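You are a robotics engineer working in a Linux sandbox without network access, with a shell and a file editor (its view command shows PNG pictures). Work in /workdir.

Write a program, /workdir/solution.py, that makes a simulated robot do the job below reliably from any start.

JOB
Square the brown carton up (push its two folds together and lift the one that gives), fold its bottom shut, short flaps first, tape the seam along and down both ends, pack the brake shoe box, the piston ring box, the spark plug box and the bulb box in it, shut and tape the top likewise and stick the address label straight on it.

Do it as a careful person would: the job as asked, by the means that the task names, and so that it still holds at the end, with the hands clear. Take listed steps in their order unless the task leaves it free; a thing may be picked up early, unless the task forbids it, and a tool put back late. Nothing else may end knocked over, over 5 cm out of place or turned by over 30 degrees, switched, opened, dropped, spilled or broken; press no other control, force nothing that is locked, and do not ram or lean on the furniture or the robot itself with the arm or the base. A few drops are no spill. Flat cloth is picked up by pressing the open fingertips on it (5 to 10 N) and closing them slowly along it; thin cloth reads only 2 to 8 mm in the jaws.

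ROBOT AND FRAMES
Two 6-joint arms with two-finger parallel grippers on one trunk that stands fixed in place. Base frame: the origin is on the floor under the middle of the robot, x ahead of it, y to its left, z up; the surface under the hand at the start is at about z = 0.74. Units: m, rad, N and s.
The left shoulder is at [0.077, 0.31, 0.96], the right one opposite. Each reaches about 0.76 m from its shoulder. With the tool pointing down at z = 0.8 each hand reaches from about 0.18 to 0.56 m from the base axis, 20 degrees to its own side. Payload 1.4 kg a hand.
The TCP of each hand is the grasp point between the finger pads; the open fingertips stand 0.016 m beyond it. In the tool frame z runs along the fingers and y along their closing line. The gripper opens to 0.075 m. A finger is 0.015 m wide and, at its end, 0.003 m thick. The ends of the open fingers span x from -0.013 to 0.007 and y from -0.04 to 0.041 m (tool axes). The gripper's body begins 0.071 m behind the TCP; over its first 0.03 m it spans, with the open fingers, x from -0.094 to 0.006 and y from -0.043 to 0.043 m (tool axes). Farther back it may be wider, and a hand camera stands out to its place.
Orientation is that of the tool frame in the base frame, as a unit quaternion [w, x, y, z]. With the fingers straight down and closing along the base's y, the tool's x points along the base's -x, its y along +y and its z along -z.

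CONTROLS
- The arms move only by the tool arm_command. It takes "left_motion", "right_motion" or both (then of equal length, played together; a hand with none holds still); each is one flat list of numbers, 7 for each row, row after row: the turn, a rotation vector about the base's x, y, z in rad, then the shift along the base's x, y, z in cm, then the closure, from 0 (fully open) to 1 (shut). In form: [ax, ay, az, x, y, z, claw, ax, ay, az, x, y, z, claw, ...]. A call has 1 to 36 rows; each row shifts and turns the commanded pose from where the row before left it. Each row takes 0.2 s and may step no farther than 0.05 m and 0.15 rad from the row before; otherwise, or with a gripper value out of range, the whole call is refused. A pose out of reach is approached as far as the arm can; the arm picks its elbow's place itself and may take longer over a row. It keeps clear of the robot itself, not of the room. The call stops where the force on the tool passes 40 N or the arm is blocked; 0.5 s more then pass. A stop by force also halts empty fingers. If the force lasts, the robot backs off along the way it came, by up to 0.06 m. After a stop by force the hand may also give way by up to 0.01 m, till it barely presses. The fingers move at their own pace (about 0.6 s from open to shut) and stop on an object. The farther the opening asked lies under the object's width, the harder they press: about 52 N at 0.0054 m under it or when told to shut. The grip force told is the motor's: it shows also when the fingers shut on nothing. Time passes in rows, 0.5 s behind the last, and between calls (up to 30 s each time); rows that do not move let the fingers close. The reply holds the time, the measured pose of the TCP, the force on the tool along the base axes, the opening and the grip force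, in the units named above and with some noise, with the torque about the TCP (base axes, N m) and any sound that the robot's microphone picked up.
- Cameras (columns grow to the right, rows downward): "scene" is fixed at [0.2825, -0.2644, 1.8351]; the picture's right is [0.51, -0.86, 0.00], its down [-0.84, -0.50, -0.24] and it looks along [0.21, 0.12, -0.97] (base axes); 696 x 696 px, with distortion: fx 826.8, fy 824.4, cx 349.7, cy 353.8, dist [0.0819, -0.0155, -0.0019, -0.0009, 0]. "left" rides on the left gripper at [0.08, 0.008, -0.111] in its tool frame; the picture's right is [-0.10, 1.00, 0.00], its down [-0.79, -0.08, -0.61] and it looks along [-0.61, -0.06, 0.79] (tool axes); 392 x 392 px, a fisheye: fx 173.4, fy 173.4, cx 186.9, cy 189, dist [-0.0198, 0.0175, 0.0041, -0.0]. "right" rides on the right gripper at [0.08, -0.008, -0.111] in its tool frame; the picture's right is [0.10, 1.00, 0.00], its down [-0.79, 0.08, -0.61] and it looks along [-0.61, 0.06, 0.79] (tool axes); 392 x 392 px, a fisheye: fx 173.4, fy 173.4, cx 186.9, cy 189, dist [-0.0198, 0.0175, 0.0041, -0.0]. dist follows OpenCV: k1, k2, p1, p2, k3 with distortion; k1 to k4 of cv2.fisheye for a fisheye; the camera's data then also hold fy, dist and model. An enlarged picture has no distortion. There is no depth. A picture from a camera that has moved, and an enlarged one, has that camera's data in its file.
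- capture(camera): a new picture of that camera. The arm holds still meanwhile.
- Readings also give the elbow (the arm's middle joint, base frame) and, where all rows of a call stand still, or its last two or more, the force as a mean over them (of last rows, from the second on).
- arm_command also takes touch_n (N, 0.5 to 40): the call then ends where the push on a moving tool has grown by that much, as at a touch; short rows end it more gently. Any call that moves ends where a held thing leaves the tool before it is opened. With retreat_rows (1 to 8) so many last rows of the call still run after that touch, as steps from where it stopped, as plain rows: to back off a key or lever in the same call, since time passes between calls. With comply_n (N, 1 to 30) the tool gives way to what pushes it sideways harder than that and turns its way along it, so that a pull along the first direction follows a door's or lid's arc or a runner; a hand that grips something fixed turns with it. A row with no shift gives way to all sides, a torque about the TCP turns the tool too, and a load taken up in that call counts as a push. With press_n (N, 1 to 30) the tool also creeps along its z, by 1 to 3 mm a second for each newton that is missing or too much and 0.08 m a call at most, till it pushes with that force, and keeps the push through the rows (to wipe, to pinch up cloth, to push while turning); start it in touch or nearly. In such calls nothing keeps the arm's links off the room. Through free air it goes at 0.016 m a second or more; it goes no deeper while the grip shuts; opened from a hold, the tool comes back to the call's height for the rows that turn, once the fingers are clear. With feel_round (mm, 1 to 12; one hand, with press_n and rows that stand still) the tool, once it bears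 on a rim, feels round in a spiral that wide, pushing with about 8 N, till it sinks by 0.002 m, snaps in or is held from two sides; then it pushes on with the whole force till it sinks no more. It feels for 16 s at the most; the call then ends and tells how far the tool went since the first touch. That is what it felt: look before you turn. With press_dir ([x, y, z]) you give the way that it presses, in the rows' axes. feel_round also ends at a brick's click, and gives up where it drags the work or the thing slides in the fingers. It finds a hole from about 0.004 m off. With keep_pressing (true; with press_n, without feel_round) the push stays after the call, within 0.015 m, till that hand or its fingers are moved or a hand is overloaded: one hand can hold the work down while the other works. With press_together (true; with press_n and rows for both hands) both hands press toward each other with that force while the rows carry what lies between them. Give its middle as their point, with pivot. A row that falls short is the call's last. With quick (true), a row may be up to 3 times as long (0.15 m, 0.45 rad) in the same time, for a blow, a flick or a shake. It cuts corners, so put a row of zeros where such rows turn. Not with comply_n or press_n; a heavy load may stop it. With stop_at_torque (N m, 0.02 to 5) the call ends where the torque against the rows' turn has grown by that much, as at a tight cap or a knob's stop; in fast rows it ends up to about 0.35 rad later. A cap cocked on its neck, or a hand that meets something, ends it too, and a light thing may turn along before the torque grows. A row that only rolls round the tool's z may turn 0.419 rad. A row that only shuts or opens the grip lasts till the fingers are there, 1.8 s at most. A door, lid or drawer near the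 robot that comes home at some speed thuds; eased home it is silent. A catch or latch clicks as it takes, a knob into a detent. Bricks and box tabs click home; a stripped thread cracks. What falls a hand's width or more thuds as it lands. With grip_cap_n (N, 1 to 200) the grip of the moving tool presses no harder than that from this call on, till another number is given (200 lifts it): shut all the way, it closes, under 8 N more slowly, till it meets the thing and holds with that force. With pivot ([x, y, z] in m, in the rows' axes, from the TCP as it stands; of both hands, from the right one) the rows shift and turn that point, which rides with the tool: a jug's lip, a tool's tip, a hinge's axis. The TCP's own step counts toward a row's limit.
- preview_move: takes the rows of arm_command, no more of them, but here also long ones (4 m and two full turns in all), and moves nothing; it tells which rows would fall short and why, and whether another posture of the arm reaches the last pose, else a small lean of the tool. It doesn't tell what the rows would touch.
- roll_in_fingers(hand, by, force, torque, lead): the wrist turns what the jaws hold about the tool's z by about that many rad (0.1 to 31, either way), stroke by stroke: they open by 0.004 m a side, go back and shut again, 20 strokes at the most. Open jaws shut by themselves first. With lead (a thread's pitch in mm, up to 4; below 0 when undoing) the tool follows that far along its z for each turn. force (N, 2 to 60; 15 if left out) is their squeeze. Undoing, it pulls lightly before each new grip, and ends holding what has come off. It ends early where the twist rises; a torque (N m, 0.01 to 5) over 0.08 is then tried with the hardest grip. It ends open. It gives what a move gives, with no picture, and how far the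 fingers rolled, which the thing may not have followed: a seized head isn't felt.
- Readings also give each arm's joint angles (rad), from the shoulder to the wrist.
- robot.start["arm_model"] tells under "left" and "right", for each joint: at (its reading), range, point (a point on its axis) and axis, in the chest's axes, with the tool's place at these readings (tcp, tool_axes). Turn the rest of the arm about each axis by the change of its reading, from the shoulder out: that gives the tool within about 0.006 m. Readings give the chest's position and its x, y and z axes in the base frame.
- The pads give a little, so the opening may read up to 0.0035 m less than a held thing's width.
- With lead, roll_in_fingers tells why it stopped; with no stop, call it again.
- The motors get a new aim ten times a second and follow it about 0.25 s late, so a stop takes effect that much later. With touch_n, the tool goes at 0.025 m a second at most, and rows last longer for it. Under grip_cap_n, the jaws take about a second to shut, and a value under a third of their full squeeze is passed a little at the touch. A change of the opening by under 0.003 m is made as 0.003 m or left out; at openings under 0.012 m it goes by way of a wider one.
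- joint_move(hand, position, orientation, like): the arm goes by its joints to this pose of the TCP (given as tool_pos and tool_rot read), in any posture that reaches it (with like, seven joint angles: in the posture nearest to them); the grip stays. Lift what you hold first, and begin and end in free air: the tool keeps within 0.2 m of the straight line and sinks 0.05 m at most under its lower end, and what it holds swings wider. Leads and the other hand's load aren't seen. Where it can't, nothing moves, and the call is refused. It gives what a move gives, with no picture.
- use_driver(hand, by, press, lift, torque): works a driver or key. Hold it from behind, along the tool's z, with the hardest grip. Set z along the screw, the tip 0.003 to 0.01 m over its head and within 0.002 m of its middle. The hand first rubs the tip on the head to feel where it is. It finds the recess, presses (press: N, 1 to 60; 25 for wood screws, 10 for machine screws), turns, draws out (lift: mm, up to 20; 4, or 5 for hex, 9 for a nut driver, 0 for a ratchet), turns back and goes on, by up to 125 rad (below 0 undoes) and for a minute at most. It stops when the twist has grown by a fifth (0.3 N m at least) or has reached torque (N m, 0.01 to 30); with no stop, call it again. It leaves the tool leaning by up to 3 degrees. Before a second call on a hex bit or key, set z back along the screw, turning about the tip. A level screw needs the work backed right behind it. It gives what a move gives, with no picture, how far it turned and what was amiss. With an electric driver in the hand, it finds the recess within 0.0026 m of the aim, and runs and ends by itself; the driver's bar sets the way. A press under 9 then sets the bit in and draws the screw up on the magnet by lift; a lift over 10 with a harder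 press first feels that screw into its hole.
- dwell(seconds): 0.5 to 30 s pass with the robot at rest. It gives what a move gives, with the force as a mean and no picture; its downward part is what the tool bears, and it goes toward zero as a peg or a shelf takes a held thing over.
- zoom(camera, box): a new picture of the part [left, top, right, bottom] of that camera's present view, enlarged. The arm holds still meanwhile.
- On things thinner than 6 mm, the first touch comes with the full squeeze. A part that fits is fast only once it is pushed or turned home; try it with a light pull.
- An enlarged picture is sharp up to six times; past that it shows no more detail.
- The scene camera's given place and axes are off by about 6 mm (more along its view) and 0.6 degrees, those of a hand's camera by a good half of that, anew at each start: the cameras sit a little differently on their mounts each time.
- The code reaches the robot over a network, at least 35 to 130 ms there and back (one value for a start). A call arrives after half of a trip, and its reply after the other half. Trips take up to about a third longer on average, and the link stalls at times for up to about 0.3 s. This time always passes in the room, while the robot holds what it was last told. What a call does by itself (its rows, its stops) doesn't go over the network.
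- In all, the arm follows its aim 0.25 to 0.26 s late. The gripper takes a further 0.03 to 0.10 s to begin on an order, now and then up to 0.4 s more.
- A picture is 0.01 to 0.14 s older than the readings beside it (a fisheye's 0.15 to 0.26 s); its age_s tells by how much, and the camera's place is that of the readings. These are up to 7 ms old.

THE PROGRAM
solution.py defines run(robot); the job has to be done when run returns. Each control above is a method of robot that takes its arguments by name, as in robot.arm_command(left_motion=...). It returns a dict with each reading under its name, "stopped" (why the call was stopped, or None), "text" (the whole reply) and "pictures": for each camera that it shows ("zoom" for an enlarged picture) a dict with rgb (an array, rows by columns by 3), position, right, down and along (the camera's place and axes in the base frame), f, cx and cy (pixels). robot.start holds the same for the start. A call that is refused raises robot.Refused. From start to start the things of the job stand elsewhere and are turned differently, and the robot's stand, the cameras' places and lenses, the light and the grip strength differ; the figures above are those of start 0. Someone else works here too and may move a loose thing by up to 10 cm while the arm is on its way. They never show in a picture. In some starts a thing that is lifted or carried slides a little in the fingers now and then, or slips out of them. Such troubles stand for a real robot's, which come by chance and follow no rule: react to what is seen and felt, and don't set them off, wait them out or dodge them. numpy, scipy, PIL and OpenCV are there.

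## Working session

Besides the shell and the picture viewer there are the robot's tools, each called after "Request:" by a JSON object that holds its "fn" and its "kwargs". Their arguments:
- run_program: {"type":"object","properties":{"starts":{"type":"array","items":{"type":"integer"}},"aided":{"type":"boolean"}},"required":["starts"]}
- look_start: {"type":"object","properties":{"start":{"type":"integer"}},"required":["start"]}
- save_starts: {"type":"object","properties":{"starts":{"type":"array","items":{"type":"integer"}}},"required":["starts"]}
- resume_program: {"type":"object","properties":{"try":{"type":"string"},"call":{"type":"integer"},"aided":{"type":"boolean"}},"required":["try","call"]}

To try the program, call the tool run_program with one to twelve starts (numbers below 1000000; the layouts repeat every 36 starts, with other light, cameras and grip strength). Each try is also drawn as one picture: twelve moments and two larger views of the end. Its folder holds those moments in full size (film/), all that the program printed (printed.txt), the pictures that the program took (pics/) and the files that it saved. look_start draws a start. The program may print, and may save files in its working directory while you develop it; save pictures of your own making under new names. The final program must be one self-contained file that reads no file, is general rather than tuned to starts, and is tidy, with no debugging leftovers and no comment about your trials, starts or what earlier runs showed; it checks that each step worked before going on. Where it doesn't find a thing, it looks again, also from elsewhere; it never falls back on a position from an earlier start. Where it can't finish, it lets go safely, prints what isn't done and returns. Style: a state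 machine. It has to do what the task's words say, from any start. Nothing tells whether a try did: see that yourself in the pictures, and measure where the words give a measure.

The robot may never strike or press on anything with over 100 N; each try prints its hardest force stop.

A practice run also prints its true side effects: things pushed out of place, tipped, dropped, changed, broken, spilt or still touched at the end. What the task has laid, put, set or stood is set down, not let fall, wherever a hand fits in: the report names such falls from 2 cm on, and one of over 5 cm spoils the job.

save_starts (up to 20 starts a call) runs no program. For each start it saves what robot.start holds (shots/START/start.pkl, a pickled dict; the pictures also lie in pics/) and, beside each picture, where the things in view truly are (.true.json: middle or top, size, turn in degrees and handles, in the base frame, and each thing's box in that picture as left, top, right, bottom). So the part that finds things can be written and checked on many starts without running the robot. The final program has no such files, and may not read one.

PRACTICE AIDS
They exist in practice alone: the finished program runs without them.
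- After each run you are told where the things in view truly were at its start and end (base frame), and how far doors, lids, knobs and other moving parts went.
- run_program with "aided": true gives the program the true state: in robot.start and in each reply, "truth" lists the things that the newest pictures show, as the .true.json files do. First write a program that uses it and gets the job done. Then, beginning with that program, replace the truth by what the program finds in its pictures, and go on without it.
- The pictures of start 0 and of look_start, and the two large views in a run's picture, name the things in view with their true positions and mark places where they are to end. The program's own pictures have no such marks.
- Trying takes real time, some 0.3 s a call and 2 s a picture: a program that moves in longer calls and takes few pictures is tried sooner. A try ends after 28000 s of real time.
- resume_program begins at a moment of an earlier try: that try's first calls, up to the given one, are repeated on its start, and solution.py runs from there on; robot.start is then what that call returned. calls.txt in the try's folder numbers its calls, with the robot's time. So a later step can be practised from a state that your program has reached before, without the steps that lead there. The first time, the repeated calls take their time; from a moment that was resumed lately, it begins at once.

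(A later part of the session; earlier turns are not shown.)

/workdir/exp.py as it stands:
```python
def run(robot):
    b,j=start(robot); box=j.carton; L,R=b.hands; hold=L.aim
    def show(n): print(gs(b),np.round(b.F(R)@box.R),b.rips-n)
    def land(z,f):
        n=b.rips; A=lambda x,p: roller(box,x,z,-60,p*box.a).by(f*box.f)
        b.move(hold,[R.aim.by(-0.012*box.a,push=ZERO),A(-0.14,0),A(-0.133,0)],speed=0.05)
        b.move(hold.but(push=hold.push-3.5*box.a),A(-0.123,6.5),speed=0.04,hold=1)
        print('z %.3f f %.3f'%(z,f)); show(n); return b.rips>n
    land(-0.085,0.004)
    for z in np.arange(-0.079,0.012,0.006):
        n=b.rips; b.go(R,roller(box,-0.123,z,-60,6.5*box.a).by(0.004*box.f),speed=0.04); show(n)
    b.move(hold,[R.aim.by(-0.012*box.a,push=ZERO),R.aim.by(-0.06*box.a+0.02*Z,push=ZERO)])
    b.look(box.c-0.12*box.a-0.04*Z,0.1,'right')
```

```bash
cd /workdir; ls; wc -l arm.py plan.py job.py dev.py exp.py; cat plan.py
```

```text
arm.py
dev.py
exp.py
job.py
kin.py
last.sh
lk.py
mk.sh
montage.py
old
pics
plan.py
plot.py
rect.py
runs
s1.py
shots
solution.py
start0
stiff.py
tmp
  435 arm.py
  316 plan.py
  545 job.py
  161 dev.py
   13 exp.py
 1470 total
from arm import *
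from itertools import product

# --------------------------------------------------------------------------
# The things
# --------------------------------------------------------------------------
LONG, SHORT, WALL = 0.24, 0.17, 0.1014      # the carton between its creases
CARD, FLAP = 0.0035, 0.086
OUTSIDE = vec(SHORT + 2 * CARD, LONG + 2 * CARD, WALL + 2 * CARD)
UPRIGHT, UPSIDE_DOWN = TABLE + CARD + WALL, TABLE + FLAP + WALL     # heights of the upper creases
SIDES = ('left', 'right', 'near', 'far')
SHUT_FLAPS = dict.fromkeys(SIDES, 90.0)
ITEMS = {'brake shoe box': vec(0.115, 0.055, 0.036), 'piston ring box': vec(0.058, 0.056, 0.020),
         'spark plug box': vec(0.085, 0.026, 0.024), 'bulb box': vec(0.075, 0.040, 0.038)}
LABEL, FEEDER = vec(0.114, 0.076, 0.0), vec(0.118, 0.12, 0.075)
GUN = vec(0.307, 0.125, 0.058)              # lying on its side, x from the handle to the roller
HANDLE, ROLLER = vec(-0.056, -0.0175, -0.002), vec(0.142, -0.052, 0.0)


class Tube:
    """The carton lying on a long wall, flat or opened; f runs through it, away from the robot."""

    def __init__(self, xy, yaw, angle, shut=False):
        self.c, self.yaw, self.angle = vec(xy[0], xy[1], TABLE), yaw, angle
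        self.shut = shut              # at its far end
        self.f, self.a, _ = rot(Z, yaw).T

    def stop(self):
        """The fold that stays on the table."""
        return self.c + (LONG / 2 + 0.001) * self.a

    def fold(self, angle, length=SHORT + 0.004):
        """The fold that rises."""
        return self.c - LONG / 2 * self.a + length * (sin(angle) * Z - cos(angle) * self.a)

    def blocks(self):
        corners = [self.stop(), self.fold(0, 0), self.fold(self.angle), self.fold(self.angle) + LONG * self.a]
        cut = FLAP * self.shut
        return [Block((p + q) / 2 + CARD * Z - cut / 2 * self.f, (WALL + 2 * FLAP - cut, CARD, norm(q - p)),
                      frame(q - p, self.f))
                for p, q in zip(corners, corners[1:] + corners[:1])]


class Box:
    """The carton standing; f is its forward axis, a runs along the seam to the left."""

    def __init__(self, xy, yaw, rim, angle=None):
        self.c, self.yaw, self.rim = vec(xy[0], xy[1], rim), yaw, rim
        self.R = rot(Z, yaw)
        self.f, self.a, _ = self.R.T
        self.angle = dict(angle or dict.fromkeys(SIDES, 0.0))     # of the upper flaps, inward

    def moved(self, xy, yaw):
        return Box(xy, yaw, self.rim, self.angle)

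    def out(self, side):
        return {'left': self.a, 'right': -self.a, 'near': -self.f, 'far': self.f}[side]

    def crease(self, side):
        if side in ('near', 'far'):
            return self.c + SHORT / 2 * self.out(side)
        return self.c + LONG / 2 * self.out(side) - 0.004 * Z

    def axes(self, side, angle):
        """The way a flap runs from its crease, and its outward normal."""
        out = self.out(side)
        return cos(angle) * Z - sin(angle) * out, cos(angle) * out + sin(angle) * Z

    def on(self, side, angle, reach, off=0.0):
        along, normal = self.axes(side, angle)
        return self.crease(side) + reach * along + (CARD + off) * normal

    def blocks(self):
        blocks = []
        for side, angle in self.angle.items():
            out, crease = self.out(side), self.crease(side)
            across, width = np.cross(Z, out), LONG if side in ('near', 'far') else SHORT
            along, normal = self.axes(side, angle)
            height = crease[2] - TABLE
            blocks += [Block(crease + CARD / 2 * out - height / 2 * Z, (CARD, width, height),
                             np.column_stack([out, across, Z])),
                       Block(self.on(side, angle, FLAP / 2, -CARD / 2), (CARD, width, FLAP),
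                             np.column_stack([normal, across, along]))]
        return blocks


def lying(xy, yaw, size, under=TABLE):
    return Block(vec(xy[0], xy[1], under + size[2] / 2), size, rot(Z, yaw))


# --------------------------------------------------------------------------
# How the hands go about each step
# --------------------------------------------------------------------------
def slanted(toward, forward, x):
    """Fingers down, leaning by (direction, degrees) two ways."""
    return frame(-Z + sum(np.tan(np.radians(lean)) * way for way, lean in (toward, forward)), x)


def from_side(side, lean, flip=1):
    """Fingers down, leaning in from a side; the camera is on that side unless flipped."""
    return frame(-cos(lean) * Z - sin(lean) * side, flip * (cos(lean) * side - sin(lean) * Z))


def squeeze(tube, angle, force, leans, stance):
    """Both fingertips press the folds toward each other."""
    along, left_forward, right_forward = stance
    stop, fold = tube.stop() + along * tube.f, tube.fold(angle) + along * tube.f
    return (Aim(stop + 0.003 * tube.a, slanted((-tube.a, leans[0]), (tube.f, left_forward), -tube.f), SHUT,
                push=-0.95 * force * tube.a - (2 + force / 4) * Z),
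            Aim(fold, slanted((tube.a, leans[1]), (tube.f, right_forward), -tube.f), SHUT,
                push=force * unit(stop - fold) - 2 * Z * (angle < 1)))


def roll_up(tube, box, far_end, slant, along):
    """The left hand holds the near upper flap of a lying carton and rolls it over its far edge."""
    half = OUTSIDE[0] / 2
    edge, crease = vec(far_end, 0, -half), vec(-WALL / 2, 0, half - CARD / 2)
    held = vec(0.016 - FLAP, along, 0)
    grip = frame(heading(-slant), -heading(-slant - 90))
    first, last = tube.c + far_end * tube.f, box.c * (1, 1, 0) + TABLE * Z - half * box.f
    aims, late = [], far_end < FLAP
    for pitch, share, lift, lead in ((0, 0, 0, 0), (10, 0.1, 4, 8), (22, 0.5, 8, 10), (34, 0.9, 6, 12), (45, 1, 0, 12),
                                     (57, 1, -4, 10), (70, 1, -4, 2), (80, 1, -2, -4), (90, 1, 0, -8)):
        share = min(1, pitch / 70) if late else share
        R = rot(Z, tube.yaw + share * (box.yaw - tube.yaw)) @ rot(Y, pitch)
        flap = R @ rot(Y, lead)
        point = first + share * (last - first) + lift / 1000 * Z + R @ (crease - edge) + flap @ held
        aims.append(Aim(point, flap @ rot(Y, 12 * (pitch == 0)) @ grip, SHUT, at=ZERO))
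    return aims


def spring(side, angle):
    """The moment with which a crease resists."""
    return (0.15 + 0.25 * np.radians(angle)) * (1.4 if side in ('near', 'far') else 1)


def push_flap(box, side, angle, R, width, reach=0.064, share=1.0, at=TIP):
    return Aim(box.on(side, angle, reach, 0.003), R, closure(width), at=at,
               push=-share * spring(side, angle) / reach * box.axes(side, angle)[1])


def fold_short(box, side, angle):
    """The left hand's open fingertips keep the carton from turning; the right hand's are shut."""
    def planned(*values):
        return np.interp(angle, (0, 30, 60, 90, 120), values)

    share = planned(1, 1, 0.9, 0.7, 0.6)
    if side == 'left':
        return push_flap(box, side, angle, from_side(box.a, planned(52, 48, 42, 33, 26)), 0.06, share=share)
    R = (rot(box.a, -planned(38, 36, 30, 18, 15)) @ from_side(-box.a, planned(45, 43, 38, 22, 12))
         @ rot(Z, planned(35, 40, 45, 38, 20)))
    return push_flap(box, side, angle, R, 0.0, share=share)


def pinch_near(box, angle):
    """The left hand holds the near flap by its left end."""
    along = box.axes('near', angle)[0]
    return Aim(box.on('near', angle, 0.05, -CARD / 2) + 0.1 * box.a,
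               frame(-cos(63) * along - sin(63) * box.a, -along), SHUT, at=ZERO)


def bar(box):
    """The slope of the right hand's fingers lies across both short flaps."""
    return Aim(box.c + 0.012 * box.a + 0.035 * box.f - 0.003 * Z, rot(Z, -5) @ from_side(-box.a, 44, -1), SHUT,
               at=vec(-0.045, 0, -0.018))


def shove_near(box, angle):
    return push_flap(box, 'near', angle, from_side(-box.f, 35), 0.05, 0.06, 0.6).by(-0.03 * box.a)


def hook_far(box, angle):
    """The left hand's outer finger draws the far flap down."""
    width = np.interp(angle, [0, 30], [0.075, 0.045])
    z = unit(-Z - np.tan(np.radians(40)) * box.a + np.tan(np.radians(np.interp(angle, [0, 70], [15, 0]))) * box.f)
    y = unit(box.f - z * (z @ box.f))
    sign = np.sign(np.cross(y, z) @ box.a)
    R = np.column_stack([sign * np.cross(y, z), sign * y, z])
    return push_flap(box, 'far', angle, R, width, 0.063, 0.9, vec(-0.002, sign * width / 2, 0.016)).by(
        0.078 * box.a - 0.002 * box.axes('far', angle)[1])


def hold_seam(box):
    """The left hand has a fingertip on each long flap."""
    return Aim(box.c + 0.072 * box.a + (CARD + 0.002) * Z, from_side(box.a, 37), closure(0.045), push=-15 * Z)


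def gun_grip(lean, aside, flip):
    """The tool's axes in the gun's."""
    return rot(X, aside) @ frame(sin(lean) * X - cos(lean) * Z, flip * X)


TAPE_GRIP = gun_grip(18, -5, 1)
CARRY_GRIPS = [gun_grip(lean, aside, -1) for lean, aside in ((10, 0), (20, 0), (30, 0), (30, -10), (40, -10))]
GUN_REST = lying(vec(0.37, -0.53, 0) - rot(Z, 42) @ HANDLE, 42, GUN)
GUN_BALLS = ((vec(0.037, 0.008, 0), 0.058), (ROLLER, 0.025), (vec(0.1, -0.03, 0), 0.03), (vec(-0.13, -0.018, 0), 0.016))


def on_handle(gun, grip):
    return Aim(gun.centre + gun.R @ HANDLE, gun.R @ grip, closure(0.06), at=ZERO)


def roller(box, along, height, lean, push=ZERO):
    """The gun's roller is at a place on the line of the seam, the height counted from the lid."""
    x, y = -cos(48 - lean) * box.a - sin(48 - lean) * Z, cos(48 - lean) * Z - sin(48 - lean) * box.a
    return Aim(box.c + along * box.a + (CARD + height) * Z, np.column_stack([x, y, np.cross(x, y)]) @ TAPE_GRIP,
               SHUT, push, TAPE_GRIP.T @ (ROLLER - HANDLE))


def straddle(hand, boxes, corner, blocks):
    """The ways in which the open fingers can straddle an upright edge of the carton in each of its poses."""
    choices = []
    for flip, lean in product((1, -1), (0, 10, 20, 30)):
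        aims = []
        for box in boxes:
            out, edge = unit(box.R @ corner), box.R @ (corner * OUTSIDE / 2)
            point = box.c + edge - 0.022 * out + (CARD - 0.024) * Z
            slope, across = np.tan(np.radians(lean)) * unit((point - hand.base) * (1, 1, 0)), np.cross(Z, out)
            aims.append(Aim(point, frame(slope - 0.5 * across * (slope @ across) - Z, flip * out), closure(0.06),
                            push=-3.5 * unit(edge)))
        merit = min(ease(hand, [aims[i], aims[i].by(0.04 * Z - 0.02 * unit(aims[i].push))], blocks + [
            Block(boxes[i].c - 0.06 * Z, (SHORT - 0.03, LONG - 0.03, 0.1), boxes[i].R)]) for i in (0, -1))
        choices.append((min(merit, ease(hand, aims), 0.8) - lean / 150, aims, np.array([hand.angles(aim) for aim in aims])))
    return choices


def turning(hands, box, xy, turn, blocks):
    """The aims by which both hands carry two opposite corners through as much of a turn as they can."""
    choices = []
    for step, side in product({min(abs(turn), most) for most in (85, 70, 55, 40, 25)}, (1, -1)):
        there = xy if step == abs(turn) else vec(xy[0], min(xy[1], -0.11))
        boxes = [box.moved(box.c[:2] + k * (there - box.c[:2]), box.yaw + k * step * np.sign(turn))
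                 for k in np.linspace(0, 1, 5)]
        corner = vec(side, 1, 0)
        corner *= np.sign(boxes[2].R @ (corner * OUTSIDE) @ heading(125))
        merit, left, right = max(
            ((min(one[0], two[0], hands[0].apart(one[2], two[2]).min() / 0.06 - 0.5) + (one[0] + two[0]) / 50, one[1], two[1])
             for one, two in product(*(straddle(hand, boxes, hand.side * corner, blocks) for hand in hands))),
            key=lambda choice: choice[0])
        choices.append((min(merit, 0.35) + 0.02 * merit + (step + 30 * (step == abs(turn))) / 800,
                        merit, left, right, boxes[-1]))
    return max(choices, key=lambda choice: choice[0])[1:]


def tipping(hand, box, forward):
    """A hand has a pad on an end wall and its other finger on the near wall while the carton tips forward."""
    out, inset, rise, height = hand.side * box.a, 0.04, 0.025, 0.127
    first = box.c * (1, 1, 0) + (inset - OUTSIDE[0] / 2) * box.f
    last = box.c * (1, 1, 0) + forward * box.f
    aims = []
    for share in np.linspace(0, 1, 7):
        tipped = rot(box.a, 90 * share)
        lever = tipped @ ((inset - OUTSIDE[0]) * box.f + height * Z)
        y = tipped @ unit(np.sqrt(0.075 ** 2 - inset ** 2 - rise ** 2) * out + inset * box.f - rise * Z)
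        pitch = 50 + 36 * share
        z = cos(pitch) * box.f - sin(pitch) * Z
        z = unit(z - out * (z @ y) / (out @ y))
        point = first + share * (last - first) + (TABLE + lever[2] + 0.004 * sin(180 * share)) * Z
        aims.append(Aim(point + OUTSIDE[1] / 2 * out - 0.0375 * y, frame(z, hand.side * np.cross(y, z)), OPEN))
    return aims


class Grasp:
    """A way to hold an item from above, told in axes that lie level with x along the jaws' slot."""

    def __init__(self, item, quarter, skew, tilt, lean, along):
        self.size = item.size[[1, 0, 2]] if quarter % 2 else item.size
        length, self.width, height = self.size
        self.R = rot(X, lean) @ tool(0, tilt)
        self.grip = closure(self.width / cos(skew) + 0.028)
        lowest = 0.004 + opening(self.grip) / 2 * abs(sin(lean)) + 0.005 * sin(tilt)
        self.offset = vec(along * length, 0, max(lowest, height - 0.028) + 0.016 * cos(tilt))
        self.yaw = bearing(item.R[:, 0]) + 90 * quarter
        self.pick = self.at(item.centre, self.yaw, item.centre[2] - height / 2)
        self.pick.R = rot(Z, skew) @ self.pick.R
        self.fits = (self.width / cos(skew) + 0.015 * abs(sin(skew)) < 0.063
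                     and lowest + self.width / 2 * abs(sin(lean)) < height - 0.01)
        self.cost = abs(skew) / 80 + abs(lean) / 60 + abs(along) + (tilt / 70) ** 2

    def at(self, xy, yaw, under):
        """The hand's aim with the item standing at a place."""
        return Aim(vec(xy[0], xy[1], under) + rot(Z, yaw) @ self.offset, rot(Z, yaw) @ self.R, self.grip, at=ZERO)

    def balls(self):
        radius = norm(self.size[1:]) / 2
        return np.array([[*(self.R.T @ (vec(x, 0, self.size[2] / 2) - self.offset)), radius]
                         for x in vec(-0.4, 0, 0.4) * self.size[0]])


def grasps(hand, item, blocks, tilts, leans=(0,), alongs=(0,)):
    """The grasps that the hand can reach, the best first, each with its merit."""
    every = [Grasp(item, *way) for way in product(range(4), (0, 8, -8, 18, -18, 28, -28), tilts, leans, alongs)
             if item.size[1 - way[0] % 2] < 0.06]
    every = [grasp for grasp in every if grasp.fits]
    if not every:
        return []
    p, R = np.array([grasp.pick.point for grasp in every]), np.array([grasp.pick.R for grasp in every])
    width = opening(every[0].grip)
    merits = np.minimum(scores(hand, p, R, blocks, width, TABLE - 0.012), scores(hand, p + 0.07 * Z, R))
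    rated = [(min(merit, 0.7) - grasp.cost, grasp) for merit, grasp in zip(merits, every) if merit > 0.2]
    return sorted(rated, key=lambda pair: -pair[0])


def entry(grasp, box, along, row, under):
    """The way of a held item from above the flaps down into the carton."""
    low = grasp.at(box.c + along * box.a + row * box.f, box.yaw - 90, under).but(grip=SHUT)
    top = box.rim + FLAP - under
    return [low.by(up * Z - inward * row * box.f, R=rot(box.f, -raised) @ low.R)
            for up, inward, raised in ((top + 0.04, 0.7, 22), (top - 0.03, 0.7, 8), (top - 0.09, 0.6, 0), (0.045, 0, 0), (0, 0, 0))]


def pinch_label(label, pitch):
    """The left hand holds the label by the end that points back along its x."""
    way = label.R[:, 0]
    return Aim(label.centre - (LABEL[0] / 2 - 0.016) * way,
               frame(cos(pitch) * way - sin(pitch) * Z, np.cross(Z, way)), SHUT)
```

```bash
cd /workdir; cat job.py
```

```text
from plan import *

# --------------------------------------------------------------------------
# The job
# --------------------------------------------------------------------------
CREASE_SETS = 8               # seconds for which a crease is held bent
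PACKING_TILTS = (12, 20)
SQUEEZE_LEANS = ((30, -10), (24, -16), (35, -4), (18, -6))
WEIGHTS = {'brake shoe box': 2.5, 'piston ring box': 0.5, 'spark plug box': 0.5, 'bulb box': 0.3}


class Job:
    """A state machine: each state is a method that does one step, checks it and names the next state."""

    def __init__(self, arms, eye):
        self.arms, self.eye = arms, eye
        self.left, self.right = self.hands = arms.hands
        self.state = 'survey'
        self.things = {}              # what stands on the table beside the carton, by name
        self.carton = None
        self.edges = None             # the table's near and left edge
        self.gun_home = None
        self.packed = {}
        self.setbacks = 0             # in the present state
        self.strokes = 0              # of tape, two to a seam
        self.heading_for = None       # the carton's yaw at the end of the turn in hand

    # ---- shared ----------------------------------------------------------
    def others(self, *but):
        return [block for name, block in self.things.items() if name not in but]

    def obstacles(self, *but):
        return self.others(*but) + (self.carton.blocks() if self.carton else [])

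    def park(self, *hands):
        for hand in hands or self.hands:
            rest = Aim(vec(0.22, 0.5 * hand.side, 1.0), tool(50 * hand.side, 30), hand.aim.grip)
            if norm(hand.point() - rest.point) > 0.03:
                self.arms.travel(hand, rest, self.obstacles())

    def look(self):
        """Parks the hands and looks at the carton."""
        self.park()
        self.carton = self.eye.carton(self.carton)
        return self.carton

    def approach(self, aims_for):
        """Brings the hands to their aims beside the carton, and again if it has been moved meanwhile."""
        for _ in range(3):
            before = self.carton
            for hand, aim in zip(self.hands, aims_for(before)):
                if aim is not None:
                    self.arms.travel(hand, aim.but(push=ZERO), self.obstacles())
            if not self.eye.moved(before):
                return before
            self.look()
        raise Trouble('the carton does not stay in its place')

    def spot(self, x, y):
        """A place near this one where the carton can turn clear of the table's edge and the label."""
        def cost(xy):
            gap = min(self.things[name].distance(vec(*xy, self.things[name].centre[2])) for name in ('label', 'feeder'))
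            return norm(xy - (x, y)) + 3 * max(0, 0.18 - gap)

        least = min(max(self.edges[0] + 0.1, x - 0.025), x)
        return min((vec(u, v) for u in np.linspace(least, x, 4) for v in np.linspace(y - 0.05, y, 6)), key=cost)

    def work_pose(self, upright):
        x = np.clip(self.edges[0] + 0.105, 0.385, 0.45)
        y = np.interp(x, (0.41, 0.45), (-0.075, -0.04) if upright else (-0.11, -0.06))
        return self.spot(x, y), 19 if upright else np.interp(x, (0.41, 0.45), (15, 18))

    # ---- items -----------------------------------------------------------
    def pick(self, hand, name, choose):
        """Takes an item with the grasp that choose gives for it."""
        for _ in range(3):
            item = self.things[name]
            grasp = choose(item)
            self.arms.travel(hand, grasp.pick.by(0.055 * Z), self.obstacles())
            self.arms.settle(hand)
            self.things[name] = self.eye.item_below(hand, name, item)
            shift = self.things[name].centre - item.centre
            if norm(shift) < 0.02 and abs(wrap(bearing(self.things[name].R[:, 0]) - bearing(item.R[:, 0]), 180)) < 10:
                break
        else:
            raise Trouble('the %s does not stay in its place' % name)
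        self.arms.go(hand, grasp.pick.by(shift + 0.03 * Z), grasp.pick.by(shift), speed=0.06)
        self.arms.settle(hand)
        self.arms.grip(hand, SHUT, grip_cap_n=25)
        hand.trim = 0 * hand.trim
        self.check_held(hand, name, grasp.width)
        del self.things[name]
        hand.load, hand.carried = (WEIGHTS[name], ZERO), grasp.balls()
        self.arms.shift(hand, 0.07 * Z)
        self.check_held(hand, name, grasp.width)
        return grasp

    def check_held(self, hand, name, width):
        if abs(hand.width - width) > 0.009:
            raise Trouble('the %s is not in the %s hand' % (name, hand.name))

    def set_down(self, hand, name, grasp, aim):
        """Lowers the held item until it stands, and lets go of it."""
        self.check_held(hand, name, grasp.width)
        self.arms.go(hand, aim.by(0.012 * Z, grip=SHUT), speed=0.08)
        self.arms.learn(hand)
        self.arms.go(hand, aim.but(grip=SHUT, push=-(2 + hand.load[0]) * Z), speed=0.03, hold=1)
        height = hand.point(ZERO)[2] - aim.point[2]
        hand.load, hand.carried = (0.0, ZERO), NOTHING
        self.arms.go(hand, aim.by(height * Z, grip=closure(grasp.width + 0.009)), hold=3)
        hand.trim = 0 * hand.trim
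        return height

    def shelf(self, hand, name, item):
        """The best grasp of an item, with a free place where the hand can put it for the left hand to take."""
        blocks, (near, left) = self.others(name), self.edges
        flat = self.carton.blocks()
        if hand is self.left:
            places = [(vec(x, y, TABLE), blocks + flat) for x in np.arange(near + 0.06, 0.58, 0.025)
                      for y in np.arange(0.155, left - 0.04, 0.025)]
        else:
            places = [(self.carton.c + k * self.carton.a + 2 * CARD * Z, blocks) for k in (0.06, 0.02)]
        options = []
        for (point, near_by), swing in product(places, (0, 20, -20, 40, -40)):
            way = point - self.left.base
            there = lying(point, bearing(way) + swing, item.size, point[2])
            rim = there.centre + (np.array(list(product((-0.5, 0, 0.5), (-0.5, 0.5), (0,)))) * item.size) @ there.R.T
            gap = min(block.distance(rim).min() for block in near_by)
            if gap > 0.015 and rim[:, 0].min() > near + 0.01 and rim[:, 1].max() < left - 0.01:
                options.append((abs(norm(way[:2]) - 0.36) + abs(swing) / 400 + 3 * max(0, 0.045 - gap)
                                - 0.4 * point[1], there))
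        options = [there for _, there in sorted(options, key=lambda pair: pair[0])[:40]]
        best = (-np.inf, None, None)
        for merit, grasp in grasps(hand, item, blocks, range(0, 56, 9), (0, 12, -12), (0, -0.3))[:30]:
            if merit < best[0]:
                break
            for rank, (there, half) in enumerate(product(options, (0, 180))):
                aim = grasp.at(there.centre, bearing(there.R[:, 0]) + half, there.centre[2] - item.size[2] / 2)
                if merit - rank / 200 > best[0] and ease(hand, [aim, aim.by(0.07 * Z)], blocks) > 0.4:
                    best = merit - rank / 200, grasp, (aim, there)
        return best

    def packing_grasps(self, name, item):
        return grasps(self.left, item, self.others(name), PACKING_TILTS)

    def shelve(self, name):
        """Moves an item to the left, or on to the flat carton first if only the right hand reaches it."""
        plans = {hand: self.shelf(hand, name, self.things[name]) for hand in self.hands
                 if hand is self.left or self.things[name].centre[1] < 0.15 and isinstance(self.carton, Tube)
                 and self.things[name].centre[2] - self.things[name].size[2] / 2 < TABLE + CARD}
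        hand = max(plans, key=lambda hand: plans[hand][0] - 0.45 * (hand is self.right))
        first = self.things[name]

        def choose(item):
            if item is not first:
                plans[hand] = self.shelf(hand, name, item)
            if plans[hand][1] is None:
                raise Trouble('the %s is out of reach' % name)
            return plans[hand][1]

        self.park(hand.other)
        grasp = self.pick(hand, name, choose)
        aim, there = plans[hand][2]
        self.arms.travel(hand, aim.by(0.06 * Z, grip=SHUT), self.obstacles())
        self.set_down(hand, name, grasp, aim)
        self.things[name] = there
        self.arms.shift(hand, 0.07 * Z)

    # ---- the gun ---------------------------------------------------------
    def lift_gun(self, grip):
        hand = self.right
        for _ in range(3):
            gun = self.things['gun']
            if ease(hand, [on_handle(gun, grip)]) < 0.15:
                return False
            self.arms.travel(hand, on_handle(gun, grip).by(0.06 * Z), self.obstacles())
            self.arms.settle(hand)
            self.things['gun'] = self.eye.gun(gun)
            if norm(on_handle(self.things['gun'], grip).point - on_handle(gun, grip).point) < 0.02:
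                break
        aim = on_handle(self.things['gun'], grip)
        self.arms.go(hand, aim.by(0.04 * Z), aim, speed=0.06)
        self.arms.settle(hand)
        self.arms.grip(hand, SHUT, grip_cap_n=200)
        hand.trim = 0 * hand.trim
        self.check_held(hand, 'tape gun', 0.023)
        del self.things['gun']
        hand.load = 3.5, grip.T @ (0.03 * X - HANDLE)
        hand.carried = np.array([[*(grip.T @ (centre - HANDLE)), radius] for centre, radius in GUN_BALLS])
        self.arms.shift(hand, 0.06 * Z)
        self.check_held(hand, 'tape gun', 0.023)
        return True

    def lay_gun(self, gun, grip):
        hand, aim = self.right, on_handle(gun, grip).but(grip=SHUT)
        self.arms.travel(hand, aim.by(0.05 * Z), self.obstacles())
        self.arms.settle(hand)
        self.arms.go(hand, aim, speed=0.04)
        hand.load, hand.carried = (0.0, ZERO), NOTHING
        self.arms.go(hand, aim, hold=1)
        self.arms.grip(hand, closure(0.06))
        hand.trim = 0 * hand.trim
        self.things['gun'] = gun
        self.arms.shift(hand, 0.07 * Z)

    def take_gun(self):
        """The grip for taping can be had only where the gun lies turned to the left."""
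        for _ in range(3):
            if self.lift_gun(TAPE_GRIP):
                return
            self.carry_gun(GUN_REST)
        raise Trouble('the tape gun cannot be taken for taping')

    def carry_gun(self, there):
        def merit(grip):
            aims = [on_handle(gun, grip).by(up * Z) for gun in (self.things['gun'], there) for up in (0, 0.06)]
            return min(ease(self.right, aims), 0.7)

        grip = max(CARRY_GRIPS, key=merit)
        if not self.lift_gun(grip):
            raise Trouble('the tape gun is out of reach')
        self.lay_gun(there, grip)

    # ---- states ----------------------------------------------------------
    def survey(self):
        self.park()
        self.edges, self.things, self.carton = self.eye.survey()
        self.arms.travel(self.right, Aim(vec(0.35, -0.55, 0.92), tool(-30, 20), OPEN), self.obstacles())
        self.things['gun'] = self.gun_home = self.eye.gun(None)
        return 'clear'

    def clear(self):
        """Makes room for the carton, and brings each item to where it can be taken for packing."""
        for _ in range(9):
            self.park()
            self.things.update(self.eye.items(ITEMS, self.things))
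            amiss = [name for name in ITEMS if self.in_the_way(self.things[name])
                     or max([merit for merit, _ in self.packing_grasps(name, self.things[name])], default=0) < 0.2]
            if not amiss:
                return 'square'
            self.shelve(min(amiss, key=lambda name: norm(self.things[name].centre - self.left.base)))
        raise Trouble('the items cannot be put in order')

    @staticmethod
    def in_the_way(item):
        return item.centre[1] - abs(item.R[1, :2]) @ item.size[:2] / 2 < 0.1

    def open_up(self, tube, stance, leans):
        """Squeezes the folds and lifts the right one; tells whether the carton has opened."""
        arms, first = self.arms, max(8, tube.angle)

        def press(*steps, **options):
            pairs = [squeeze(tube, angle, force, leans, stance) for angle, force in steps]
            arms.move(*map(list, zip(*pairs)), **{'speed': 0.05, **options})
            return norm(self.left.point() - self.right.point())

        def beside(out, up, push):
            return [aim.by(out * hand.side * tube.a + up * Z, push=push * Z)
                    for hand, aim in zip(self.hands, squeeze(tube, tube.angle, 0, leans, stance))]

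        arms.move(*beside(0.02, 0.02, 0))
        arms.move(*beside(0.02, 0, -2), speed=0.035, hold=1)
        press((tube.angle, 0), (tube.angle, 8), speed=0.025, hold=1)
        if tube.angle > 25:
            return True
        before = press((first, 12), hold=1)
        press((first, 21), hold=2)
        if before - press((first + 8, 20), (first + 28, 12), hold=1) > 0.009:
            return True
        press((first, 10), (tube.angle, 6), speed=0.04)
        arms.move(*beside(0.02, 0.01, 0), speed=0.05)
        return False

    def square(self):
        """Opens the carton between two fingertips, carries it to its place and bends it on till it stays open."""
        arms, tube = self.arms, self.look()
        if abs(tube.angle - 90) < 8:
            return 'stand'
        goal = Tube((np.clip(self.edges[0] + 0.12, 0.42, 0.47), -0.2), 0, 70)
        leans = SQUEEZE_LEANS[self.setbacks % len(SQUEEZE_LEANS)]

        def merit(stance):
            aims = squeeze(tube, tube.angle, 18, leans, stance), squeeze(tube, 60, 8, (58, 0), stance)
            return (sum(min(ease(hand, both, self.others()), 0.7) for hand, both in zip(self.hands, zip(*aims)))
                    - abs(stance[0]) * 3 - abs(stance[1] - 6) / 150 - abs(stance[2] - 11) / 100)

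        stance = max(product((0, 0.035, -0.035), (-8, 6, 16, 26, 35), (0, 11, 20, 28)), key=merit)
        tube = self.approach(lambda tube: [aim.by(0.02 * hand.side * tube.a + 0.06 * Z) for hand, aim
                                           in zip(self.hands, squeeze(tube, tube.angle, 0, leans, stance))])
        if not self.open_up(tube, stance, leans):
            raise Trouble('the carton does not open')
        left, right = squeeze(tube, 60, 8, (58, 0), stance)
        left_end, right_end = squeeze(goal, 60, 8, (58, 0), (stance[0], 6, 11))
        arms.move(left, right, speed=0.06, rate=20)
        arms.move([aim.by(0.012 * Z, push=aim.push * (1, 1, 0) + 2 * Z) for aim in (left, left_end)] + [left_end],
                  [right.by(0.012 * Z), right_end.by(0.012 * Z), right_end], speed=0.06, rate=20)

        def wall(angle, push):
            return right_end.but(point=goal.fold(angle, 0.168) - 0.004 * (sin(angle) * goal.a + cos(angle) * Z), push=push)

        arms.go(self.right, *(wall(angle, 4 * unit(goal.a - Z)) for angle in (75, 90, 105, 115)), speed=0.06)
        arms.go(self.left, left_end.by(0.01 * goal.a + 0.005 * Z, push=ZERO), left_end.by(0.16 * goal.a + 0.1 * Z, push=ZERO))
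        arms.go(self.right, wall(130, -2 * Z), wall(148, -2 * Z), speed=0.06)
        arms.wait(CREASE_SETS)
        arms.go(self.right, *(wall(angle, ZERO) for angle in (130, 115, 100, 85)), speed=0.05)
        arms.shift(self.right, 0.08 * Z - 0.05 * goal.a)
        self.carton = Tube(goal.c + 0.03 * goal.a, 0, 90)
        if abs(self.look().angle - 90) > 10:
            raise Trouble('the carton does not stay square')
        return 'stand'

    def roll(self, tube, box, far_end):
        """Stands a lying carton up by its near upper flap."""
        arms, hand = self.arms, self.left
        way = max(((40, 0.03), (40, 0), (30, 0), (45, 0.05)),
                  key=lambda way: min(ease(hand, roll_up(tube, box, far_end, *way)), 0.9) - way[1])

        def before(tube):
            return roll_up(tube, box, far_end, *way)[0].by(-0.07 * tube.f, grip=closure(0.04))

        tube = self.approach(lambda tube: (before(tube), None))
        aims = roll_up(tube, box, far_end, *way)
        arms.go(hand, aims[0].but(grip=closure(0.04)), speed=0.08)
        arms.grip(hand, SHUT, grip_cap_n=200)
        if not 0.001 < hand.width < 0.007:
            raise Trouble('the flap is not in the hand')
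        arms.go(hand, *aims[1:], speed=0.08, rate=25)
        self.carton = box
        arms.grip(hand, closure(0.03))
        arms.shift(hand, 0.02 * Z - 0.05 * hand.aim.R[:, 2])
        self.look()

    def stand(self):
        self.roll(self.carton, Box(*self.work_pose(False), UPSIDE_DOWN), WALL / 2 + FLAP)
        return 'short_flaps'

    def short_flaps(self):
        """Both hands fold the short flaps in at once, so that their pushes cancel."""
        arms = self.arms

        def both(box, angle, off=0.0, up=0.0):
            return [fold_short(box, hand.name, angle).by(off * hand.side * box.a + up * Z) for hand in self.hands]

        first = min(self.carton.angle['left'], self.carton.angle['right'], 60)
        box = self.approach(lambda box: both(box, first, 0.03, 0.04))
        arms.move(*(aim.but(push=ZERO) for aim in both(box, first, 0.015)))
        arms.learn(*self.hands)
        arms.move(*(aim.but(push=ZERO) for aim in both(box, first)), speed=0.04)
        for angle in (15, 30, 50, 70, 90, 108) + ((122,) if not self.packed else ()):
            if angle > first:
                arms.move(*both(box, angle), speed=0.05)
                arms.learn(*self.hands)
        arms.wait(CREASE_SETS)
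        for hand in self.hands:
            hand.trim = 0 * hand.trim
        arms.move(*([fold_short(box, hand.name, angle).by(up * Z, push=ZERO) for angle, up in ((95, 0), (70, 0.015), (60, 0.07))]
                    for hand in self.hands), speed=0.08)
        box.angle.update(left=70, right=70)
        box = self.look()
        if min(box.angle['left'], box.angle['right']) < 45:
            raise Trouble('a short flap has sprung back')
        return 'long_flaps'

    def long_flaps(self):
        """The right hand keeps the short flaps down till the near flap covers them, then that flap till the far one is down."""
        arms, left, right = self.arms, self.left, self.right

        def before(box):
            aim = pinch_near(box, box.angle['near'])
            return aim.by(-0.06 * aim.R[:, 2], grip=closure(0.04))

        box = self.approach(lambda box: (before(box), bar(box).by(0.07 * Z)))
        arms.go(left, pinch_near(box, box.angle['near']).but(grip=closure(0.04)), speed=0.08)
        arms.grip(left, SHUT, grip_cap_n=200)
        if not 0.001 < left.width < 0.007:
            raise Trouble('the near flap is not in the hand')
        arms.go(right, bar(box).but(push=-2 * Z), speed=0.04)

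        def rolled(angle):
            return pinch_near(box, angle).but(push=-3 * Z, twist=0.6 * spring('near', angle) * box.a)

        arms.go(left, *(rolled(angle) for angle in (15, 35, 55) if angle > box.angle['near'] or angle == 55), rate=25)
        arms.go(right, right.aim.by(0.08 * Z, push=ZERO))
        arms.go(left, rolled(72), rate=25)
        box.angle.update(near=72, left=90, right=90)
        arms.travel(right, shove_near(box, 72).by(0.04 * Z, push=ZERO), self.obstacles())
        arms.go(right, shove_near(box, 72), speed=0.04)
        arms.go(left, left.aim.by(0.004 * Z, push=ZERO, twist=ZERO, grip=closure(0.016)), hold=2)
        arms.shift(left, -0.07 * left.aim.R[:, 2])
        arms.go(right, shove_near(box, 90).but(push=-18 * Z), speed=0.04)
        if right.point()[2] > box.rim + 0.016:
            raise Trouble('the near flap does not go down')
        box.angle.update(near=90)
        first = min(box.angle['far'], 45)
        beyond = hook_far(box, first).by(0.035 * box.f, push=ZERO)
        arms.travel(left, beyond.by(0.05 * Z), self.obstacles(), beyond)
        for angle in (15, 30, 45, 60, 75):
            if angle > first:
                arms.go(left, hook_far(box, angle), speed=0.05)
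                arms.learn(left)
        left.trim = 0 * left.trim
        arms.go(left, hold_seam(box), speed=0.04)
        arms.go(right, right.aim.by(0.05 * Z, push=ZERO))
        box.angle.update(far=90)
        self.park(right)
        self.carton = self.eye.carton(box)
        if min(self.carton.angle['near'], self.carton.angle['far']) < 75:
            raise Trouble('a long flap is not down')
        return 'tape'

    def tape(self):
        """One stroke up the right end and along the seam to past its middle, while the left hand holds the lid."""
        arms, left, right = self.arms, self.left, self.right
        if left.aim.push[2] == 0:
            hold = hold_seam(self.approach(lambda box: (hold_seam(box).by(0.03 * Z), None)))
            arms.go(left, hold.but(push=ZERO), hold, speed=0.08)
        hold = left.aim
        self.take_gun()
        box = self.carton = self.eye.carton(self.carton)
        arms.travel(right, roller(box, -0.168, -0.051, -60), self.obstacles())
        arms.learn(right)
        arms.go(right, roller(box, -0.133, -0.051, -60), speed=0.05)
        right.trim = 0 * right.trim
        arms.move([hold.but(push=hold.push - 3.5 * box.a)],
                  [roller(box, -0.123, height, -60, 6.5 * box.a) for height in (-0.051, 0.004)], speed=0.03)
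        arms.move(hold, roller(box, -0.133, 0.004, -60))
        arms.go(right, roller(box, -0.133, 0.034, -50), roller(box, -0.1, 0.034, -40), roller(box, -0.1, 0.016, -40),
                roller(box, -0.1, 0.016, -40, -7 * Z), roller(box, 0.022, 0.016, -40, 2 * box.a - 7 * Z), speed=0.04, rate=20)
        arms.go(right, roller(box, 0.022, 0.016, -40), roller(box, 0.022, 0.064, -40), roller(box, -0.19, 0.064, -40))
        self.lay_gun(GUN_REST, TAPE_GRIP)
        arms.go(left, hold.but(push=ZERO), hold.by(0.05 * Z, push=ZERO))
        if not self.eye.taped(self.look()):
            raise Trouble('the tape is not on the seam')
        self.strokes += 1
        self.heading_for = None
        return {1: 'turn', 2: 'tip', 3: 'turn', 4: 'label'}[self.strokes]

    def turn_to(self, xy, yaw):
        """Turns and shifts the shut carton between the hands."""
        arms = self.arms
        for _ in range(6):
            turn = wrap(yaw - self.carton.yaw + 60) - 60
            if abs(turn) < 5 and norm(self.carton.c[:2] - xy) < 0.018:
                self.carton = self.carton.moved(self.carton.c, wrap(self.carton.yaw, 180))
                return
            plan = []

            def beside(aim, height):
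                return aim.by(height * Z - 0.025 * unit(aim.push), push=ZERO)

            def above(box):
                plan[:] = turning(self.hands, box, xy, wrap(yaw - box.yaw + 60) - 60, self.others())
                if plan[0] < -0.1:
                    raise Trouble('the corners of the carton are out of reach')
                return beside(plan[1][0], 0.045), beside(plan[2][0], 0.045)

            self.approach(above)
            _, left, right, there = plan
            arms.move(beside(left[0], 0), beside(right[0], 0), speed=0.08)
            arms.move(left[0], right[0], speed=0.04)
            arms.move(left[1:], right[1:], speed=0.07, rate=25, hold=1)
            self.carton = there
            arms.move(*([beside(aims[-1], 0), beside(aims[-1], 0.045)] for aims in (left, right)), speed=0.08)
            self.look()
        raise Trouble('the carton does not turn')

    def tipping_spot(self):
        x = np.clip(self.edges[0] + 0.1, 0.41, 0.45)
        return self.spot(x, np.interp(x, (0.42, 0.45), (-0.11, -0.09)))

    def turn(self):
        """Brings the other end of the seam to the right."""
        xy, yaw = self.work_pose(True) if self.packed else (self.tipping_spot(), 5)
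        self.turn_to(xy, 180 + yaw)
        return 'tape'

    def tip(self):
        """Tips the carton forward on to a long wall, its open end toward the robot."""
        arms = self.arms
        self.turn_to(self.tipping_spot(), 5)
        forward = min(0.065, 0.48 - self.carton.c[0])

        def beside(box, out, up):
            return [tipping(hand, box, forward)[0].by(out * hand.side * box.a - 0.02 * box.f + up * Z) for hand in self.hands]

        box = self.approach(lambda box: beside(box, 0.04, 0.02))
        arms.move(*beside(box, 0.02, 0))
        arms.learn(*self.hands)
        paths = {hand: tipping(hand, box, forward) for hand in self.hands}
        arms.move(*(aims[0].by(0.012 * hand.side * box.a) for hand, aims in paths.items()), speed=0.04)
        held = [[aim.by(0.002 * hand.side * box.a, push=0.3 * Z - 5 * hand.side * box.a) for aim in aims]
                for hand, aims in paths.items()]
        arms.move(*(aims[0] for aims in held), speed=0.03)
        arms.move(*(aims[1:] for aims in held), speed=0.05, rate=25)
        self.carton = Tube(box.c + forward * box.f, box.yaw, 90, shut=True)
        arms.move(*([aims[-1], aims[-1].by(0.025 * hand.side * box.a + 0.02 * Z)] for hand, aims in paths.items()), speed=0.05)
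        for hand in self.hands:
            hand.trim = 0 * hand.trim
        self.look()
        return 'right_up'

    def right_up(self):
        self.roll(self.carton, Box(*self.work_pose(True), UPRIGHT), OUTSIDE[2] / 2)
        return 'pack'

    def pack(self):
        """Two items side by side, and the light ones on top of them."""
        hand, names = self.left, [name for name in ITEMS if name not in self.packed]
        if not names:
            return 'short_flaps'
        name = names[0]
        self.look()
        self.things.update(self.eye.items(names, self.things))

        def choose(item):
            rated = self.packing_grasps(name, item)
            if not rated:
                raise Trouble('the %s cannot be taken as it lies' % name)
            return max(rated, key=lambda pair: pair[0] + min(0.5, room(pair[1])[0]))[1]

        def room(grasp):
            return max((ease(hand, entry(grasp, self.carton, along, 0, TABLE + 2 * CARD), self.carton.blocks()), along)
                       for along in (-0.01, -0.02, -0.03, -0.04, -0.05))

        if not self.packing_grasps(name, self.things[name]):
            self.shelve(name)
            return 'pack'
        grasp = self.pick(hand, name, choose)
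        box, along = self.carton, room(grasp)[1]
        row = -0.037 if len(self.packed) % 2 == 0 else 0.037
        below = [place for place in self.packed.values() if place[0] == row]
        along, under = below[0][1:] if below else (along, TABLE + 2 * CARD)
        over, *down, aim = entry(grasp, box, along, row, under)
        print('pack',name,room(grasp),np.degrees(np.arccos(-grasp.R[2,2])))
        self.arms.travel(hand, over, self.obstacles(), speed=0.15)
        self.check_held(hand, name, grasp.width)
        self.arms.learn(hand)
        self.arms.go(hand, *down, speed=0.08)
        height = self.set_down(hand, name, grasp, aim)
        self.packed[name] = row, along, under + height + grasp.size[2]
        self.arms.go(hand, *(step.but(grip=hand.aim.grip) for step in down[::-1] + [over]), speed=0.1)
        return 'pack'

    def label(self):
        return None
```

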